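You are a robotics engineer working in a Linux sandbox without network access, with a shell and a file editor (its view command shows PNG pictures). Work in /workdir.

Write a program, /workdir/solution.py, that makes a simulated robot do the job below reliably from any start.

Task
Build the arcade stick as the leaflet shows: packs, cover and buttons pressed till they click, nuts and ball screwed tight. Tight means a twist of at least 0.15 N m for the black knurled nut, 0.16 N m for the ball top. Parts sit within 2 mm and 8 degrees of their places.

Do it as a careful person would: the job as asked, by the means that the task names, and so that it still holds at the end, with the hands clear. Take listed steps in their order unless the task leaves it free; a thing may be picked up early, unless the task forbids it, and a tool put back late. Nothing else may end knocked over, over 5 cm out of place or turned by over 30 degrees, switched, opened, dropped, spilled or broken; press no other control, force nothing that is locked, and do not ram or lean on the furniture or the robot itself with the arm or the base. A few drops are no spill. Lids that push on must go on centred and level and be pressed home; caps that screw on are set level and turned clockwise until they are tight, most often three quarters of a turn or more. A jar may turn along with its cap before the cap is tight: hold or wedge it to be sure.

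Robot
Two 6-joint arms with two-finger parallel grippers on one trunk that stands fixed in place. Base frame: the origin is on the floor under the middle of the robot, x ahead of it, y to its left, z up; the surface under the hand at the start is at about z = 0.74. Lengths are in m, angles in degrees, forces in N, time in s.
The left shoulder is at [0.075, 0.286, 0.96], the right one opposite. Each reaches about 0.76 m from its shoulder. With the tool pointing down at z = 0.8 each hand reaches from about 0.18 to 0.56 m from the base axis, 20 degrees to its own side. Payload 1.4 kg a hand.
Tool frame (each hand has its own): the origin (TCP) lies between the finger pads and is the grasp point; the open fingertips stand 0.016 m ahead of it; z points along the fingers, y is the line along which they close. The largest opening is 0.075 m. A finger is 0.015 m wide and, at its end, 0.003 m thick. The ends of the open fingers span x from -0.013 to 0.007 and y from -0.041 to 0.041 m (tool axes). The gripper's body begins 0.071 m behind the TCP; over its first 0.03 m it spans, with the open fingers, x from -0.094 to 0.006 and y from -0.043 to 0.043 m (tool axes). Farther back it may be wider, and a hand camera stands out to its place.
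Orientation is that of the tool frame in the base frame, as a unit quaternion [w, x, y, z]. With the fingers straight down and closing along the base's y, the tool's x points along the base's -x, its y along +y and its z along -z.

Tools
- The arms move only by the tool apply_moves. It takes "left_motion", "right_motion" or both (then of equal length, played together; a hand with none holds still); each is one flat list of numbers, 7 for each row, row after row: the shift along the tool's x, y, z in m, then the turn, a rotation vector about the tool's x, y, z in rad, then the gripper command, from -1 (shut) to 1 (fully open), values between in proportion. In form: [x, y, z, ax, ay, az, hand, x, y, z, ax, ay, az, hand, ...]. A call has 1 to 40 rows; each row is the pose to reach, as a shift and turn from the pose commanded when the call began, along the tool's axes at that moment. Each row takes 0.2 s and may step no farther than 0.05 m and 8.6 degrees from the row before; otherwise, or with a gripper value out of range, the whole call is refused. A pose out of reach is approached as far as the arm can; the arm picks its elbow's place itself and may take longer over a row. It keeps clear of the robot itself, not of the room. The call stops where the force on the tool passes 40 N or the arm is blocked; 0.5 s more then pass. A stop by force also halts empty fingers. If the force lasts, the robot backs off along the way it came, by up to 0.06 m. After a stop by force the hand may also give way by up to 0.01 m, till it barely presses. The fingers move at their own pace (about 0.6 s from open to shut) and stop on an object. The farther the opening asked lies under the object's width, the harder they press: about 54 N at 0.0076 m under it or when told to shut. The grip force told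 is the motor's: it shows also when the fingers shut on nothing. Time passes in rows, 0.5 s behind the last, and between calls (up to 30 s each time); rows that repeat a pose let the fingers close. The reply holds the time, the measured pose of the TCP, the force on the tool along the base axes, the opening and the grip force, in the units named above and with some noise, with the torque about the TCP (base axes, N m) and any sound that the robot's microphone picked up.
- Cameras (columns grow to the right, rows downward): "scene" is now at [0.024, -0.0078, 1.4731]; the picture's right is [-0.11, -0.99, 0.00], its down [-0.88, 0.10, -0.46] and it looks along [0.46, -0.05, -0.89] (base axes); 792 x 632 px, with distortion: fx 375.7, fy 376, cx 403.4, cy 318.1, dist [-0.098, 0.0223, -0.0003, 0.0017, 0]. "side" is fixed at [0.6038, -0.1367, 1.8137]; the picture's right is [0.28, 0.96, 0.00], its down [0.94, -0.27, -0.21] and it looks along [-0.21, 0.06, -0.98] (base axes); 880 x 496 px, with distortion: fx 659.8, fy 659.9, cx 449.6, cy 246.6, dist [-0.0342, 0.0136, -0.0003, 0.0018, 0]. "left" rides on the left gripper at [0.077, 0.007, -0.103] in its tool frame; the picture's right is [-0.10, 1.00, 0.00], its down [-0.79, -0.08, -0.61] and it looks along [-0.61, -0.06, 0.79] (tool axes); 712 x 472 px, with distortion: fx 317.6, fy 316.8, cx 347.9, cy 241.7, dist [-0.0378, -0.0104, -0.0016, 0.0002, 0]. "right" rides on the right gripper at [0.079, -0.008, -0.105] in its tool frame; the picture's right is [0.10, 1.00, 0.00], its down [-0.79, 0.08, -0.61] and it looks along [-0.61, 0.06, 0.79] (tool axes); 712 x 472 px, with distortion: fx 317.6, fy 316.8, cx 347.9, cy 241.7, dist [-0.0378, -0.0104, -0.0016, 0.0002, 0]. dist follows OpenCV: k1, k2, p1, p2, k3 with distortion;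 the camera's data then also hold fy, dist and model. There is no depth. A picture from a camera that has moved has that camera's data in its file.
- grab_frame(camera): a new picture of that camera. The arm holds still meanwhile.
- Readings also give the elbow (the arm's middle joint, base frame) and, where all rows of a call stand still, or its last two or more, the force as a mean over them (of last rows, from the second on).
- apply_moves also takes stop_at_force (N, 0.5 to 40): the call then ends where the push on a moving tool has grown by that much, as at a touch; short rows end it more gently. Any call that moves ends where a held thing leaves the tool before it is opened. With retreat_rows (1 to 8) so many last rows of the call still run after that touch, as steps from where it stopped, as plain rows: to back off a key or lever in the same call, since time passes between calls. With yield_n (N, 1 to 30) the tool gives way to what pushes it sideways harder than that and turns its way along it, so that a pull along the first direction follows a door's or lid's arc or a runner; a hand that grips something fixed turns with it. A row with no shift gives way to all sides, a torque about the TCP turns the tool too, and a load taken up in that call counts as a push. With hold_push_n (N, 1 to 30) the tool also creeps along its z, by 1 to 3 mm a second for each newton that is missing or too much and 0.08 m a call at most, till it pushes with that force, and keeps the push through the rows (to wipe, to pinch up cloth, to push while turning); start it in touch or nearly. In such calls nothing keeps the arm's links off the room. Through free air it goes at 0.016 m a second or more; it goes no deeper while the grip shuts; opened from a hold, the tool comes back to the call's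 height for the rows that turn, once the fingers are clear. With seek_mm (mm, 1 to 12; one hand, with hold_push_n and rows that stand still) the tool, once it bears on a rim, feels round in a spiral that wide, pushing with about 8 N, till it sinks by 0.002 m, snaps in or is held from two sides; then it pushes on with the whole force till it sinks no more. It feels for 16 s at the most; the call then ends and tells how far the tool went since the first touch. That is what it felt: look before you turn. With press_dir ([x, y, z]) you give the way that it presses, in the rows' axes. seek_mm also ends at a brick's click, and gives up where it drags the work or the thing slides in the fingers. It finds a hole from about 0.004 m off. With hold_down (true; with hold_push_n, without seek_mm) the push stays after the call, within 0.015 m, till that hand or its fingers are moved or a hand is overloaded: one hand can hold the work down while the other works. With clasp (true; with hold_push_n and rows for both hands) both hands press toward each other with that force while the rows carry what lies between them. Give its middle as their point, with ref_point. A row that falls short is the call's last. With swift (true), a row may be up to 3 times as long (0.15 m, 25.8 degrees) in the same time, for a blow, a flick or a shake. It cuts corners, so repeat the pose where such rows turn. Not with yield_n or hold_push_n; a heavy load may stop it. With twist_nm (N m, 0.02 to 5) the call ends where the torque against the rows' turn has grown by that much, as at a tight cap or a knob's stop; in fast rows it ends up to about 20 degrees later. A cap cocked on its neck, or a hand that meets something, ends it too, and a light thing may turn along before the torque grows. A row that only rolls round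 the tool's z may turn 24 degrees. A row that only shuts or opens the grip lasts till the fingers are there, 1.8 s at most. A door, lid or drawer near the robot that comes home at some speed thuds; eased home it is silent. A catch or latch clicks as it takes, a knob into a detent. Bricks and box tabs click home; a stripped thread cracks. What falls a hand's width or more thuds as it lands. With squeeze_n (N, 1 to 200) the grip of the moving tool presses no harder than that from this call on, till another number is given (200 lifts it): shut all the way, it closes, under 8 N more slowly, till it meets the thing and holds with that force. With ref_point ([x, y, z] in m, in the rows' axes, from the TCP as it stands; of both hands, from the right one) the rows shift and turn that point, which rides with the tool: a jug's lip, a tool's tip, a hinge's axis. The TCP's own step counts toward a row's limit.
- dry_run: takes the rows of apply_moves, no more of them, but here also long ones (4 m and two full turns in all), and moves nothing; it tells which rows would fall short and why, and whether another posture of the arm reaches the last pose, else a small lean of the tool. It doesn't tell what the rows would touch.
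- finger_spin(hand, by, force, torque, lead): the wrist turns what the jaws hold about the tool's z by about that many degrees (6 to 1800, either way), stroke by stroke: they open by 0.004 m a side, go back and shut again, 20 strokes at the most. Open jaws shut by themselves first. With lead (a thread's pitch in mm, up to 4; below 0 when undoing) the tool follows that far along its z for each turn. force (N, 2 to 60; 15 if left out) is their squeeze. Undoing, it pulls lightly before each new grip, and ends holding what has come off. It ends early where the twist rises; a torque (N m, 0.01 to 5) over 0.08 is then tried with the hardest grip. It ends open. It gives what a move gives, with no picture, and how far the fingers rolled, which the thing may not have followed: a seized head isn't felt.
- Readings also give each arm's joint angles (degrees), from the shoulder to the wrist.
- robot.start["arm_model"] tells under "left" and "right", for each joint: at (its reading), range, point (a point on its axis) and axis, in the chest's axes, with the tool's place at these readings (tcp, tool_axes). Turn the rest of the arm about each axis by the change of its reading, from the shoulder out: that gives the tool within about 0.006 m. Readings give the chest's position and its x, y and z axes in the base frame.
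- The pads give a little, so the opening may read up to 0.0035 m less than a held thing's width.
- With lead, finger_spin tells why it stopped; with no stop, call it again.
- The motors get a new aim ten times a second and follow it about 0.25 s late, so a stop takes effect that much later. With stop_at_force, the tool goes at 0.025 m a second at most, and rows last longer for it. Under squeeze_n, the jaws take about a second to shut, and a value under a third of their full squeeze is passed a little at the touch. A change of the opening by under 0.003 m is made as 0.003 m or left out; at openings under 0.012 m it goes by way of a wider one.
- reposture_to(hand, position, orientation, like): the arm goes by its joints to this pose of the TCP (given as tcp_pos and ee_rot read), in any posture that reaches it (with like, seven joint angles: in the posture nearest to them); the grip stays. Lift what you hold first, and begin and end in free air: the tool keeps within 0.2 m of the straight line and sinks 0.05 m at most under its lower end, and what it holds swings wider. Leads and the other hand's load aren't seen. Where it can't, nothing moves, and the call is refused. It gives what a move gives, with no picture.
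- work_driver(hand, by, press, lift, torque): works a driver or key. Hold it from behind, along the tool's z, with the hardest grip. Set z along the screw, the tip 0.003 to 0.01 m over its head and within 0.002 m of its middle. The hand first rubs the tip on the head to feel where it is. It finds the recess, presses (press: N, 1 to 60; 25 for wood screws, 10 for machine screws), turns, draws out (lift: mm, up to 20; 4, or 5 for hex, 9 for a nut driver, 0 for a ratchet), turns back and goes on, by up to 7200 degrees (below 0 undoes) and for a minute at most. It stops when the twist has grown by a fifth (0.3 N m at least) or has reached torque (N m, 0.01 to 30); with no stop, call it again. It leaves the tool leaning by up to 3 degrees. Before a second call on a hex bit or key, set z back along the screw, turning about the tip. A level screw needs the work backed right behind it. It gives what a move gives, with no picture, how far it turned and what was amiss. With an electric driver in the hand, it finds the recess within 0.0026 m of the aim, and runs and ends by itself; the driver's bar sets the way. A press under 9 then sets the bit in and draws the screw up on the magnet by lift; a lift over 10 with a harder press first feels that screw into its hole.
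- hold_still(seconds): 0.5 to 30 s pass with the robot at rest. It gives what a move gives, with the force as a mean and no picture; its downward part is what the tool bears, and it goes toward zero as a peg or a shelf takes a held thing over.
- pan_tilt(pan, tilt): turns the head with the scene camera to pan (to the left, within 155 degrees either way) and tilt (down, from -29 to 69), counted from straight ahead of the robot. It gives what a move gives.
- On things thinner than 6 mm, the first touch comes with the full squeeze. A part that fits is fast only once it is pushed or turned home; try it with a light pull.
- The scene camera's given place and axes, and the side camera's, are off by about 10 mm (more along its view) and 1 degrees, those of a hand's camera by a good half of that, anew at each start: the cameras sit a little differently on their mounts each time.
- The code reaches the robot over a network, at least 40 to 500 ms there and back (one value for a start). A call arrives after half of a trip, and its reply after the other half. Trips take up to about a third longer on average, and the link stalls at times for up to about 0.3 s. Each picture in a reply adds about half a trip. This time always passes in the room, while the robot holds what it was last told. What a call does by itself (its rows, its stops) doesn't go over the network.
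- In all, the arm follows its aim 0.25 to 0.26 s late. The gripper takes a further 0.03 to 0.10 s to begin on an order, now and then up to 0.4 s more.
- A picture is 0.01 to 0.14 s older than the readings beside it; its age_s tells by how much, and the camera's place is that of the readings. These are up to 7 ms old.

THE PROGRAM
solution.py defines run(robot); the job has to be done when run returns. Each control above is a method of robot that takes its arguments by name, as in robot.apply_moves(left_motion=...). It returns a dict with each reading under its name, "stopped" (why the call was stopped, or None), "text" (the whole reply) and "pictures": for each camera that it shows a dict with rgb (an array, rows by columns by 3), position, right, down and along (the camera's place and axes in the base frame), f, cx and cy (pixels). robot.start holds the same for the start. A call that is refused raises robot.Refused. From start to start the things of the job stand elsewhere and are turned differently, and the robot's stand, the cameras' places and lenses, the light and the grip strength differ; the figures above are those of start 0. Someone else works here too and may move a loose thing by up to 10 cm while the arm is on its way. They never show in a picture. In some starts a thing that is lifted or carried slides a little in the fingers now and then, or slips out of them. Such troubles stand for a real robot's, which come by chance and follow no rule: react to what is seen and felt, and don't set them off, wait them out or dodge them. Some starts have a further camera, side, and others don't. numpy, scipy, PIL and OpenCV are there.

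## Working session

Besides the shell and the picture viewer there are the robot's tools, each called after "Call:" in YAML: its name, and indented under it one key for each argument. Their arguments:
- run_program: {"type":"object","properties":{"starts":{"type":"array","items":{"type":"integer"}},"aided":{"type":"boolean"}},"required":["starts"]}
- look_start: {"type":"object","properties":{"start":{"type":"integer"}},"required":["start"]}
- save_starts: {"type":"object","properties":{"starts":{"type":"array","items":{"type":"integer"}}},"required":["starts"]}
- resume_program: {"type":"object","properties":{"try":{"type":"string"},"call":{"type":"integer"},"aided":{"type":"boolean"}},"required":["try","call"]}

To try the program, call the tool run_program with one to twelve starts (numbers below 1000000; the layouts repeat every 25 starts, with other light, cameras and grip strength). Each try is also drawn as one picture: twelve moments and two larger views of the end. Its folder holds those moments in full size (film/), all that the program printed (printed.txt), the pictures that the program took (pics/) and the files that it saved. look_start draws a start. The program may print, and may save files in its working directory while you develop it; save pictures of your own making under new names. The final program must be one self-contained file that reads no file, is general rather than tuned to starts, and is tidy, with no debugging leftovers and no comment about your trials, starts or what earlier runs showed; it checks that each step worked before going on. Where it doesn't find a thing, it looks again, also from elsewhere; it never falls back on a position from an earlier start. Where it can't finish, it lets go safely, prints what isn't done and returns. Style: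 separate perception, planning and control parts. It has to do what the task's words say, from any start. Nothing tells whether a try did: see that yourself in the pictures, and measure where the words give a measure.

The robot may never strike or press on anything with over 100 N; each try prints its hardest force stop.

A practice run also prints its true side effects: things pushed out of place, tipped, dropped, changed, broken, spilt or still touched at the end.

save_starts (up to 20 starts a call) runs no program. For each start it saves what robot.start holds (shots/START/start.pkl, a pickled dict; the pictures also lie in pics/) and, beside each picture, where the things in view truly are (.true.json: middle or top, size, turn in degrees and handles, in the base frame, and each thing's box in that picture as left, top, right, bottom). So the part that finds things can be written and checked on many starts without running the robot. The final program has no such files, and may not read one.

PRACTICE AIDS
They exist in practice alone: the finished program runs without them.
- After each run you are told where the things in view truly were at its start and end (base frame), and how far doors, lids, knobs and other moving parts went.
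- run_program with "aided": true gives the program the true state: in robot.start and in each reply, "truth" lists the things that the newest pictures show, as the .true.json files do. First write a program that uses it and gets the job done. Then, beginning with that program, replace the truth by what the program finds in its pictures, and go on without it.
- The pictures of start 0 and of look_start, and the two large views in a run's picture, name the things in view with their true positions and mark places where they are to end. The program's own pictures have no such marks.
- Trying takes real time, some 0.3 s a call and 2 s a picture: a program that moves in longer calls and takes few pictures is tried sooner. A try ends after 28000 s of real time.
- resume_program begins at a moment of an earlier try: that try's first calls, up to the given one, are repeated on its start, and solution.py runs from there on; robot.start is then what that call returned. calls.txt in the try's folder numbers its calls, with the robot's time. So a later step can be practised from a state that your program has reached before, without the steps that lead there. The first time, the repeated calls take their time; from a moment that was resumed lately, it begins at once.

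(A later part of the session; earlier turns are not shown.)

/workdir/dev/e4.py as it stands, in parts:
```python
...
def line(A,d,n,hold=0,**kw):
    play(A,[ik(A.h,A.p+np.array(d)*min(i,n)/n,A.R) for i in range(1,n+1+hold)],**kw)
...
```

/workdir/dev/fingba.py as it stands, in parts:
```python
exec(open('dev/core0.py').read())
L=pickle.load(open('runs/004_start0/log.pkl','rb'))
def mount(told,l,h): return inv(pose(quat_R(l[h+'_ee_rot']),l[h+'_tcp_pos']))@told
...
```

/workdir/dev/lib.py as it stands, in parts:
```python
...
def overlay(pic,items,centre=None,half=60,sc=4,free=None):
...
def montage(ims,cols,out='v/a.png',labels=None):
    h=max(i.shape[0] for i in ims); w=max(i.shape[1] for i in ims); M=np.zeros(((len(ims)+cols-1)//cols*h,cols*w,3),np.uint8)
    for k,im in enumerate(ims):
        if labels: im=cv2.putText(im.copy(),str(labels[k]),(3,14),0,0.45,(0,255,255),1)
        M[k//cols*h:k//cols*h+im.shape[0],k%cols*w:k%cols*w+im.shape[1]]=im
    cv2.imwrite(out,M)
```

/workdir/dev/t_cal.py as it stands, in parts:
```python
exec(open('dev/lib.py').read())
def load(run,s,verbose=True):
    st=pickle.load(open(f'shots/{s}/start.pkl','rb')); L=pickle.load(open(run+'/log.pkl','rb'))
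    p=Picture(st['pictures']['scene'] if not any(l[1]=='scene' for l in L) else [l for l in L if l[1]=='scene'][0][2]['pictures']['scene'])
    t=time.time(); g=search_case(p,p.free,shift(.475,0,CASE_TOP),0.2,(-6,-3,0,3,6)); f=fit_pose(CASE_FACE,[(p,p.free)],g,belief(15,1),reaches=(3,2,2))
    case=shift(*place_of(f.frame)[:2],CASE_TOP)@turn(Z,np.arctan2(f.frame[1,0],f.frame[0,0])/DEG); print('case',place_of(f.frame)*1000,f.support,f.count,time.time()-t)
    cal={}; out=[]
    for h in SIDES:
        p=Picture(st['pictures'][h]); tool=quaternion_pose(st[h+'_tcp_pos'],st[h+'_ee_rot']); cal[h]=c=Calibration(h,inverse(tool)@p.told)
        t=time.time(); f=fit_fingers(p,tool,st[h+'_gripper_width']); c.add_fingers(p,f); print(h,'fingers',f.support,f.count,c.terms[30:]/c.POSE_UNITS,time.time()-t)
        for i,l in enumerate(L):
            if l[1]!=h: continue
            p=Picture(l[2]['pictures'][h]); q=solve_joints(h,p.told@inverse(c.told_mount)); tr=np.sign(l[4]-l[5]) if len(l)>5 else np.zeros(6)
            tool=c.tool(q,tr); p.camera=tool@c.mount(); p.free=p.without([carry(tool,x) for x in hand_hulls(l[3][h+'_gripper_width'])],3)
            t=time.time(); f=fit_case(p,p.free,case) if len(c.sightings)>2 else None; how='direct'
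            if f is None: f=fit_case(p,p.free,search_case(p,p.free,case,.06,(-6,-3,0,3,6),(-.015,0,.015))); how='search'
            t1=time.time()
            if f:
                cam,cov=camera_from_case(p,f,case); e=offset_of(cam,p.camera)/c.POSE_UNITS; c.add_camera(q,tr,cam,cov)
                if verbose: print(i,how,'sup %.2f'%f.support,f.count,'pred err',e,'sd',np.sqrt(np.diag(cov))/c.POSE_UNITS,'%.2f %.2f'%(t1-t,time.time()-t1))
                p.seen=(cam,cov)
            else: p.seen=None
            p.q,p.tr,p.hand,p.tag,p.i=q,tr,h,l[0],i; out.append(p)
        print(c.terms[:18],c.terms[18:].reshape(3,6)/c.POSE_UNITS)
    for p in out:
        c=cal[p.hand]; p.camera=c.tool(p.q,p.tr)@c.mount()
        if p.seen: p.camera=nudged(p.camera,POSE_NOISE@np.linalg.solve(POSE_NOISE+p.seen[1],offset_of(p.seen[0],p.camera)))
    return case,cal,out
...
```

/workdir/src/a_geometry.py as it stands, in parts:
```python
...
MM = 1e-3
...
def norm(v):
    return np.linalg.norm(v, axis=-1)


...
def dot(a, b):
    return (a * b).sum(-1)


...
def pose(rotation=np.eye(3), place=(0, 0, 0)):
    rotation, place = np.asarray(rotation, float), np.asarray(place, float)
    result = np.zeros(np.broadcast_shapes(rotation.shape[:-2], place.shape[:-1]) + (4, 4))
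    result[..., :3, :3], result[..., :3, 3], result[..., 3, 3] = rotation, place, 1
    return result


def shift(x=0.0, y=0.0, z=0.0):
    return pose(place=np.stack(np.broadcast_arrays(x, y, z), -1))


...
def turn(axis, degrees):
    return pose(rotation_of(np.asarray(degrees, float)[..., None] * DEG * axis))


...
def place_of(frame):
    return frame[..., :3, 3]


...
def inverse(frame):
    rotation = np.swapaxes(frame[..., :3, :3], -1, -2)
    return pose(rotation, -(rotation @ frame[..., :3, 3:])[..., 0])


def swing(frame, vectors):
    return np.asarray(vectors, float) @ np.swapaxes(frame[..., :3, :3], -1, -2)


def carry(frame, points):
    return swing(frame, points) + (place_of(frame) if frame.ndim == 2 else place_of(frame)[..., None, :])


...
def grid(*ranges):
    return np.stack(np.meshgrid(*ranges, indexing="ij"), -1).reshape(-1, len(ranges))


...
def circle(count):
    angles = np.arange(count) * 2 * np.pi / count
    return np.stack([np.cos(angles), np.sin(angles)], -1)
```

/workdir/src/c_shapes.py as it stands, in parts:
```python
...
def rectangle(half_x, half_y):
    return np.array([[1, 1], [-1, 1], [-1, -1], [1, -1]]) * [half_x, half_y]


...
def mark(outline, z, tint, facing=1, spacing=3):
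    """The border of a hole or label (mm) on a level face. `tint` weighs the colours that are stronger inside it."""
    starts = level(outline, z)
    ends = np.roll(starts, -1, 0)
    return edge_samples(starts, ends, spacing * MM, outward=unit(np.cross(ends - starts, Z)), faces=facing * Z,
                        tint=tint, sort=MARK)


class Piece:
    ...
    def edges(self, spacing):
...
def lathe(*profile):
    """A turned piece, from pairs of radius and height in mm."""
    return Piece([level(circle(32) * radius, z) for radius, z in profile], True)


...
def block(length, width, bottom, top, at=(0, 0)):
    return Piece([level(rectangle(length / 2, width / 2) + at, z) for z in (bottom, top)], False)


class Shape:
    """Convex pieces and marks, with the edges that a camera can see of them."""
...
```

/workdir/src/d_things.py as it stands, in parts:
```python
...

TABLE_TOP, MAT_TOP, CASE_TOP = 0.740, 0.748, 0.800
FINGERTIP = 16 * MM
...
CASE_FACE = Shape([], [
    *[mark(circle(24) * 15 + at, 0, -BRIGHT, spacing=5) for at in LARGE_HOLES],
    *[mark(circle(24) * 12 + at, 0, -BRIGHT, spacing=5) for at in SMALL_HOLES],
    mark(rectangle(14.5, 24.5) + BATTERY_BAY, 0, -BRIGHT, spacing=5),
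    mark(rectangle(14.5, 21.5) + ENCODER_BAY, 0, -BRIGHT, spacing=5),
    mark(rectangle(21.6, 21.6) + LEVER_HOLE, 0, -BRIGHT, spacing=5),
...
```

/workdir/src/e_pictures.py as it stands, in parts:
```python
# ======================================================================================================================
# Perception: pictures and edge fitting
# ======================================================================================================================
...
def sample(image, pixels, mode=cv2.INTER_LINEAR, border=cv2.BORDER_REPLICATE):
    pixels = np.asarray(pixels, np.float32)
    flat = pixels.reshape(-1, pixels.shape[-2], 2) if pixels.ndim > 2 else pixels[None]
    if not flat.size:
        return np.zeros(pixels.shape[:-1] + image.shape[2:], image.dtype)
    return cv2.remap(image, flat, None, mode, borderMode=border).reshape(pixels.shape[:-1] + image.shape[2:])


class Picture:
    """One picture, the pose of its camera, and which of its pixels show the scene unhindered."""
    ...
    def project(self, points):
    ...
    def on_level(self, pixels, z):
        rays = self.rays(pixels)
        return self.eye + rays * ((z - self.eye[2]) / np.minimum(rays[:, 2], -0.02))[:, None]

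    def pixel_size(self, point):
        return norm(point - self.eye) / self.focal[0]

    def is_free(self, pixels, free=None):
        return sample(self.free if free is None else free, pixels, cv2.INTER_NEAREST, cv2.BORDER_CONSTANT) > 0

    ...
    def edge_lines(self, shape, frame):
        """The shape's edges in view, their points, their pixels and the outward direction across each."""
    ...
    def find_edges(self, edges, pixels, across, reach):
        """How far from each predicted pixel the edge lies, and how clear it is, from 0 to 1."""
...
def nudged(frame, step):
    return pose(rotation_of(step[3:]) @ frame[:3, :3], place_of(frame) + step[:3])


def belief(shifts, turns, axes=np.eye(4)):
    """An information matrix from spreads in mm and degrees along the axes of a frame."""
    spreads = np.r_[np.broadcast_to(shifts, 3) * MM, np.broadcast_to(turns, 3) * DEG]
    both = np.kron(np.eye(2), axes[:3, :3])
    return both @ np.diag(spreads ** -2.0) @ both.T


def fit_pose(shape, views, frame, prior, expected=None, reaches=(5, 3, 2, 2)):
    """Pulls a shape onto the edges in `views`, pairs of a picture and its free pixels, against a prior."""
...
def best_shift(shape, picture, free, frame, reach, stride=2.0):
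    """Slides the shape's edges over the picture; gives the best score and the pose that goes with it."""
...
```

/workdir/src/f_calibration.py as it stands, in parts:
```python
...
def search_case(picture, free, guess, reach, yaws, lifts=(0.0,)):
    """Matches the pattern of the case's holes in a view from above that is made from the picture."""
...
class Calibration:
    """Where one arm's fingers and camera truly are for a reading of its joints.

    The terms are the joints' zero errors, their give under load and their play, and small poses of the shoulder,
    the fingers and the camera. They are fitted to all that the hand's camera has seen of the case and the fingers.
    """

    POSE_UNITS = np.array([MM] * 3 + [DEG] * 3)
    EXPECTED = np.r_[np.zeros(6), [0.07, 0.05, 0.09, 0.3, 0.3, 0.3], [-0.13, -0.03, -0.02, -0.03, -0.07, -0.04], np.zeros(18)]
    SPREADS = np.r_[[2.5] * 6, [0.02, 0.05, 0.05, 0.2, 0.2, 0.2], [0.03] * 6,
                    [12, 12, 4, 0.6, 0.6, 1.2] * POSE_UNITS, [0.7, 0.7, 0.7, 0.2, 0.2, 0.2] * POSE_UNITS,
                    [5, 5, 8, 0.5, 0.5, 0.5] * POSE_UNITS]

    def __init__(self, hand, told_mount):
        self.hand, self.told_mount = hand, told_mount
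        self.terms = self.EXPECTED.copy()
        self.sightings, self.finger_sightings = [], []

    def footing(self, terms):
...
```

```bash
cd /workdir && sed -i 's/\[-0.13, -0.03, -0.02, -0.03, -0.07, -0.04\], np.zeros(18)\]/[-0.14, -0.04, -0.01, -0.03, -0.07, -0.04],\n                     -0.8 * DEG * np.eye(6)[4], np.zeros(12)]/; s/np.r_\[np.zeros(6), \[0.07, 0.05, 0.09, 0.3, 0.3, 0.3\]/np.r_[np.zeros(6), [0.07, 0.04, 0.08, 0.33, 0.42, 0.3]/; s/np.r_\[\[2.5\] \* 6, \[0.02, 0.05, 0.05, 0.2, 0.2, 0.2\], \[0.03\] \* 6/np.r_[[1, 1, 1, 3, 3, 3], [0.02, 0.03, 0.04, 0.12, 0.12, 0.1], [0.02] * 6/; s/\[12, 12, 4, 0.6, 0.6, 1.2\]/[18, 15, 5, 0.4, 0.5, 0.8]/; s/\[0.7, 0.7, 0.7, 0.2, 0.2, 0.2\]/[1, 1, 1, 0.2, 0.2, 0.2]/' src/f_calibration.py && cat > dev/t_dims.py <<'E'
__name__='x'
exec(open('dev/t_cal.py').read())
case,cal,P=load('runs/004_start0',0,False)
TR=pickle.load(open('dev/truth.pkl','rb'))[0]
W=case@shift(-.402,.09,-.8)
RED,GREEN,BLUE,YELLOW,ORANGE,PURPLE=[np.array(t)/2 for t in ([1,-.5,-.5],[-.6,1,-.4],[-.8,0,.8],[.4,.4,-.8],[.8,0,-.8],[.2,-.8,.6])]
def button(t): return lambda d:Shape([lathe((d[0]-d[1],-14.5),(d[0],-14.5+d[2]),(d[0],d[3])),lathe((d[4],d[3]),(d[4],d[5])),lathe((d[6],d[5]),(d[6],d[7]),(d[6]*.7,d[7]+(d[8]-d[7])*.6),(d[6]*.3,d[8]))],tint=t)
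def pack(t,st): return lambda d:Shape([block(d[0],d[1],-9,d[2])],[mark(rectangle(d[4],d[5])+(d[3],0),d[2],st)],tint=t)
M={'lever':(lambda d:Shape([block(d[0],d[0],-34.5,d[1]),block(d[2],d[3],d[1],d[4]),rod(d[5],d[4],d[6]),rod(d[7],d[6],d[8])],[mark(circle(12)*d[9]+(0,s*d[10]),d[4],-BRIGHT) for s in(1,-1)]),[40,-10,54,104,-6,4.5,26,3,34.5,3,42]),
 'sleeve':(lambda d:Shape([rod(d[0],-14.5,d[1])],[mark(circle(16)*d[2],d[1],-BRIGHT)],tint=BRIGHT),[7,14.5,5]),
 'washer':(lambda d:Shape([rod(d[0],-1,d[1])],[mark(circle(16)*d[2],d[1],0*BRIGHT)]),[19,1,7.3]),
 'nut':(lambda d:Shape([rod(d[0],-7,d[1])],[mark(circle(12)*d[2],d[1],-BRIGHT)]),[11,7,2.7]),
 'cover':(lambda d:Shape([block(d[0],d[1],-7,d[2])]),[121,42,7]),
 'encoder':(pack(PURPLE,BRIGHT),[42,28,9,14,4,11]),'battery':(pack(BLUE,RED),[48,28,9,17,4,11]),
 'large yellow':(button(YELLOW),[14.5,1,2,7,16.5,10,12.3,13,14.5]),'large red':(button(RED),[14.5,1,2,7,16.5,10,12.3,13,14.5]),'large green':(button(GREEN),[14.5,1,2,7,16.5,10,12.3,13,14.5]),
 'orange':(button(ORANGE),[11.5,1,2,7,13.5,10,9.3,13,14.5])}
ims=[];lab=[]
for name,(mk,d) in M.items():
  for t in [t for t in TR if name in t['name']]:
    d0=d=np.array(d,float); fr=W@shift(*t['centre'])@turn(Z,t['yaw']+(0 if name=='lever' else 0)); sh=mk(d)
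    V=[p for p in P if p.is_free(p.project(place_of(fr))[None])[0] and norm(p.eye-place_of(fr))<.23]
    if not V: continue
    p=min(V,key=lambda p:norm(p.eye-place_of(fr))); tilts=[turn(X,a) for a in ((-20,20) if t['tilt']>5 else (0,))]
    sc,f2=max((best_shift(sh,p,p.free,fr@a@turn(Z,y),14,1) for y in ((0,90,180,270) if name in('encoder','battery','lever','cover') else (0,)) for a in tilts),key=lambda x:x[0])
    fr=pose(f2[:3,:3],p.on_level(p.project(place_of(f2))[None],t['centre'][2])[0]); views=[(p,p.free) for p in V]
    for it in range(6):
        f=fit_pose(sh,views,fr,belief(5,[5,5,10] if t['tilt']>5 else [1,1,10]),reaches=(4,3,2) if it<2 else (2,)); fr=f.frame
        A=np.zeros((6+len(d),)*2); A[:6,:6]=belief(5,[5,5,10] if t['tilt']>5 else [.3,.3,10]); A[6:,6:]=np.eye(len(d))/1.5**2; b=np.r_[np.zeros(6),(d0-d)/1.5**2]
        sh.edges['outward']*=1
        for p in V:
            e,pts,px,ac=p.edge_lines(sh,fr); ok=p.is_free(px); off,cl=p.find_edges(e,px,ac,3 if it<3 else 2)
            idx=np.array([np.flatnonzero((sh.edges['point']==x).all(1))[0] for x in e['point']])
            sl=dot(p.project(pts+1e-5*np.eye(3)[:,None])-px,ac).T/1e-5; J=np.c_[sl,np.cross(pts-place_of(fr),sl)]
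            cols=[]
            for k in np.eye(len(d)):
                s2=mk(d+k*1e-6).edges['point']; cols.append(dot(swing(fr,(s2[idx]-e['point'])/1e-6),sl) if len(s2)==len(sh.edges) else 0*off)
            J=np.c_[J,np.array(cols).T]; w=ok*cl/(1+(off/(1.5 if it<3 else .7))**2)**2*4; A+=J.T@(J*w[:,None]); b+=J.T@(w*off)
        x=np.linalg.solve(A,b); fr=nudged(fr,x[:6]); d=d+x[6:]; sh=mk(d)
    print(name,len(V),'sup %.2f'%f.support,'d',d,'off',(carry(inverse(W),place_of(fr))-t['centre'])/MM,'rot',Rotation.from_matrix((inverse(W)@fr)[:3,:3]).as_euler('ZYX',True),t['yaw'])
    for p in sorted(V,key=lambda p:norm(p.eye-place_of(fr)))[:2]:
        h=int(sh.radius/p.pixel_size(place_of(fr))*1.15); ims.append(overlay(p,[(sh,fr)],half=h,sc=130/h)); lab.append(name)
montage(ims,6,labels=lab)
E
python3 dev/t_dims.py
```

```text
case [403.82 -93.18 788.28] 0.5279984739852561 524 0.10168242454528809
left fingers 0.8751240845233549 106 [ -6.65  -1.73 -16.34  -0.37  -0.61  -0.79] 0.1698617935180664
[ 0.22  0.63  0.07 -1.13  0.83 -0.86  0.07  0.05  0.06  0.27  0.46  0.3  -0.14 -0.04 -0.01 -0.03 -0.07 -0.04] [[ -1.15  -5.52   2.39   0.05  -1.42  -0.14]
 [  0.31   1.29   0.37   0.23  -0.04  -0.04]
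 [ -5.71  -1.85 -16.35  -0.42  -0.94  -0.7 ]]
right fingers 0.8104501405774008 106 [-0.08  3.67 -8.6  -0.08  0.08  0.12] 0.17012667655944824
[ 0.29 -0.08  0.25 -0.78  2.39 -1.67  0.07  0.06  0.09  0.34  0.41  0.3  -0.14 -0.04 -0.01 -0.03 -0.07 -0.04] [[ 1.99  2.72  3.12  0.11 -0.86  0.19]
 [ 1.1  -0.53  0.58 -0.05  0.    0.01]
 [-0.33  3.73 -8.55 -0.04  0.17  0.09]]
lever 5 sup 0.73 d [ 39.31  -6.    54.09 104.18  -5.8    4.57  25.34   2.42  34.16   2.99  42.09] off [1.11 0.01 2.72] rot [89.96 -0.2   0.07] -90.0
sleeve 3 sup 0.61 d [ 6.77 14.28  4.79] off [ 0.74 -0.26  2.75] rot [91.15 -0.22  0.  ] 94.0
washer 7 sup 0.57 d [19.09  1.42  7.49] off [0.33 0.57 2.55] rot [-89.55   0.27  -0.2 ] -90.0
nut 3 sup 0.58 d [10.85  6.25  2.91] off [ 0.03 -0.16  3.05] rot [5.68 3.46 1.33] 8.0
nut 6 sup 0.54 d [10.86  7.13  2.96] off [1.03 0.63 1.8 ] rot [-112.22    3.95   -1.43] -106.0
cover 6 sup 0.69 d [120.32  41.64   6.75] off [0.9  0.17 2.18] rot [-89.92   0.    -0.49] -90.0
encoder 1 sup 0.57 d [42.14 27.61  8.21 15.08  4.13 11.23] off [ 2.35  1.25 -0.9 ] rot [-160.22    0.5    -1.41] 19.0
battery 1 sup 0.74 d [47.77 26.81 10.57 17.69  3.9  11.05] off [ 1.87  0.15 -0.71] rot [-22.11  -9.29 -19.13] 158.0
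large yellow 1 sup 0.64 d [14.72  1.14  1.9   6.48 16.46  9.79 12.42 13.43 14.5 ] off [-0.14  0.52  3.74] rot [140.22   0.51   0.49] 146.0
orange 3 sup 0.23 d [11.5   1.    1.37  8.94 13.38  9.55  9.13 12.15 14.5 ] off [ 0.89 -0.63  3.12] rot [90.36 -0.1   0.33] 93.0
```

View /workdir/v/a.png

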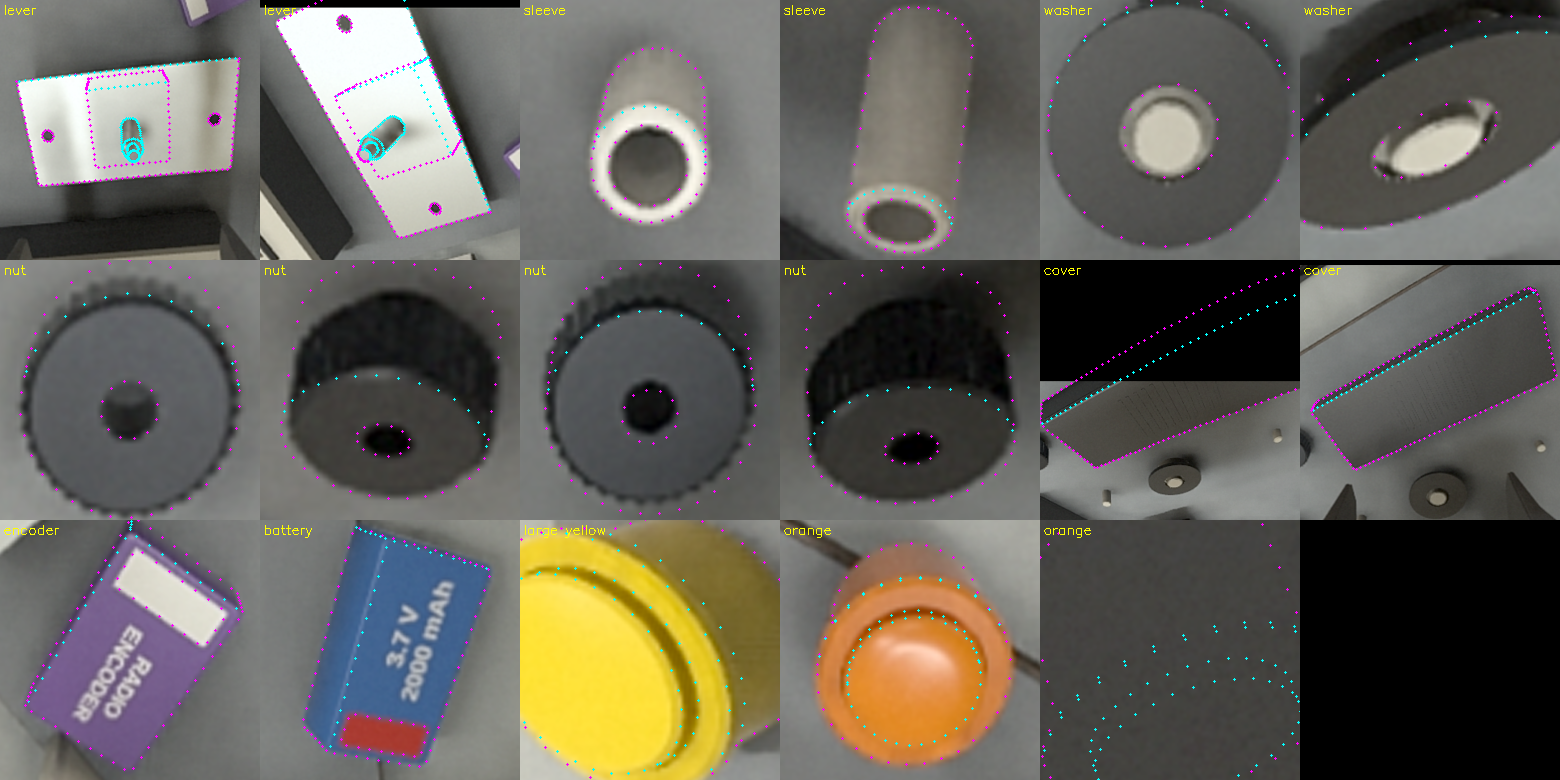

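```bash
cd /workdir && sed -i 's/0.740, 0.748, 0.800/0.740, 0.748, 0.798/' src/d_things.py && cat > /tmp/t7.py <<'E'
__name__='x'
exec(open('dev/lib.py').read())
acc=[]
xs=np.arange(380,-300,-1.); ys=np.arange(520,-480,-1.)
def ortho(p,case,z):
    pts=carry(case,grid(xs*MM,ys*MM,[z-CASE_TOP]).reshape(len(xs),len(ys),3)); px=p.project(pts); im=sample(p.rgb,px).astype(np.float16); im[~p.is_free(px)]=np.nan; return im
for s in range(25):
    st=pickle.load(open(f'shots/{s}/start.pkl','rb'))
    if 'side' not in st['pictures']: continue
    p=Picture(st['pictures']['side'])
    g=search_case(p,p.free,shift(.475,0,CASE_TOP),0.2,(-3,0,3)); f=fit_pose(CASE_FACE,[(p,p.free)],g,belief(15,.5),reaches=(3,2,2))
    if f.support>.85: acc.append(ortho(p,f.frame,MAT_TOP))
import warnings; warnings.simplefilter('ignore')
im=np.nan_to_num(np.nanmedian(np.array(acc),0)).astype(np.uint8)[...,::-1]; im=cv2.resize(np.ascontiguousarray(im),None,fx=1.5,fy=1.5)
for x in range(-300,400,100): cv2.line(im,(0,int((380-x)*1.5)),(12,int((380-x)*1.5)),(0,255,255)); cv2.putText(im,str(x),(14,int((380-x)*1.5)+4),0,.45,(0,255,255))
for y in range(-400,600,100): cv2.line(im,(int((520-y)*1.5),0),(int((520-y)*1.5),12),(0,255,255)); cv2.putText(im,str(y),(int((520-y)*1.5)-10,26),0,.45,(0,255,255))
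cv2.imwrite('v/a.png',im); print(len(acc))
E
python3 /tmp/t7.py
```

```text
16
```

View /workdir/v/a.png

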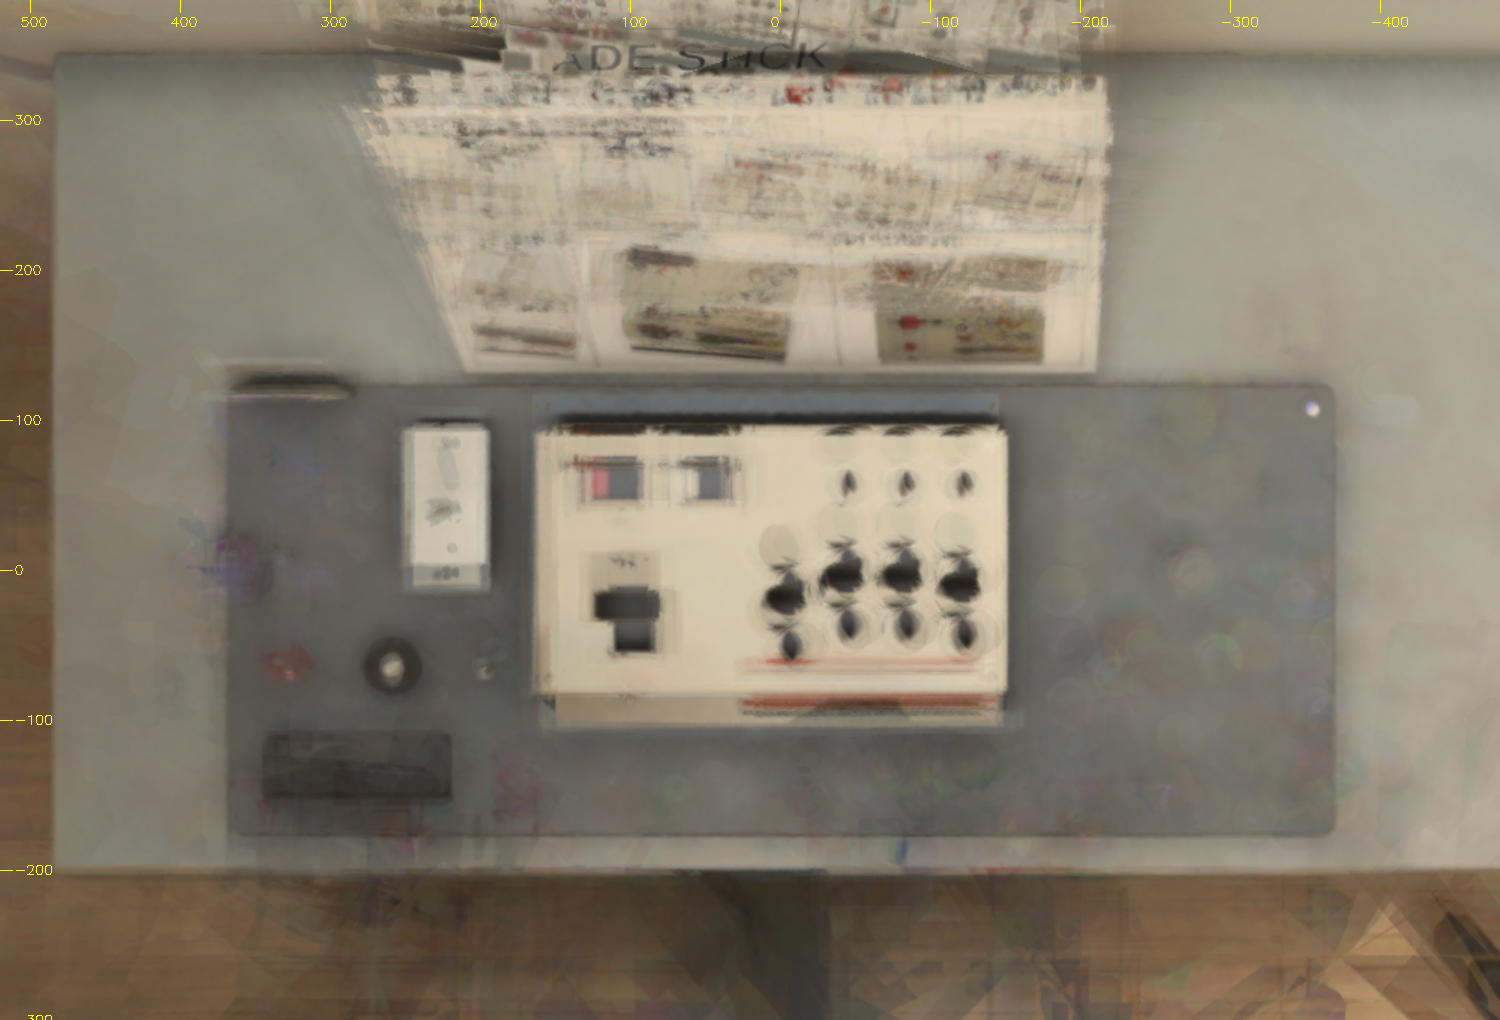

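```bash
cd /workdir && cat > /tmp/t8.py <<'E'
__name__='x'
exec(open('dev/lib.py').read())
a=Picture(pickle.load(open('runs/005_start0/log.pkl','rb'))[0][2]['pictures']['scene']); b=Picture(pickle.load(open('shots/0/start.pkl','rb'))['pictures']['side']); c=Picture(pickle.load(open('shots/4/start.pkl','rb'))['pictures']['side'])
beam=Shape([block(280,860,830,890)],spacing=8)
leaf=Shape([block(6,420,0,300)],spacing=8); 
def ov(p,dx):
    case=shift(.401+dx,-.09,CASE_TOP); f=fit_pose(CASE_FACE,[(p,p.free)],search_case(p,p.free,case,.04,(0,)),belief(15,.5),reaches=(3,2,2)); p.camera=case@inverse(f.frame)@p.camera
    im=p.rgb[...,::-1].copy()
    for sh,fr in ((beam,np.eye(4)),(leaf,case@shift(.135,0,-.05)@turn(Y,33)),(Shape([block(8,84,0,45)]),case@shift(.120,.325,-.05))):
        for u in p.edge_lines(sh,fr)[2]: cv2.circle(im,tuple(np.round(u).astype(int).tolist()),1,(255,0,255),-1)
    return im
montage([ov(a,0),ov(b,0),ov(c,.1)],2)
E
python3 /tmp/t8.py
```

```text
(no output)
```

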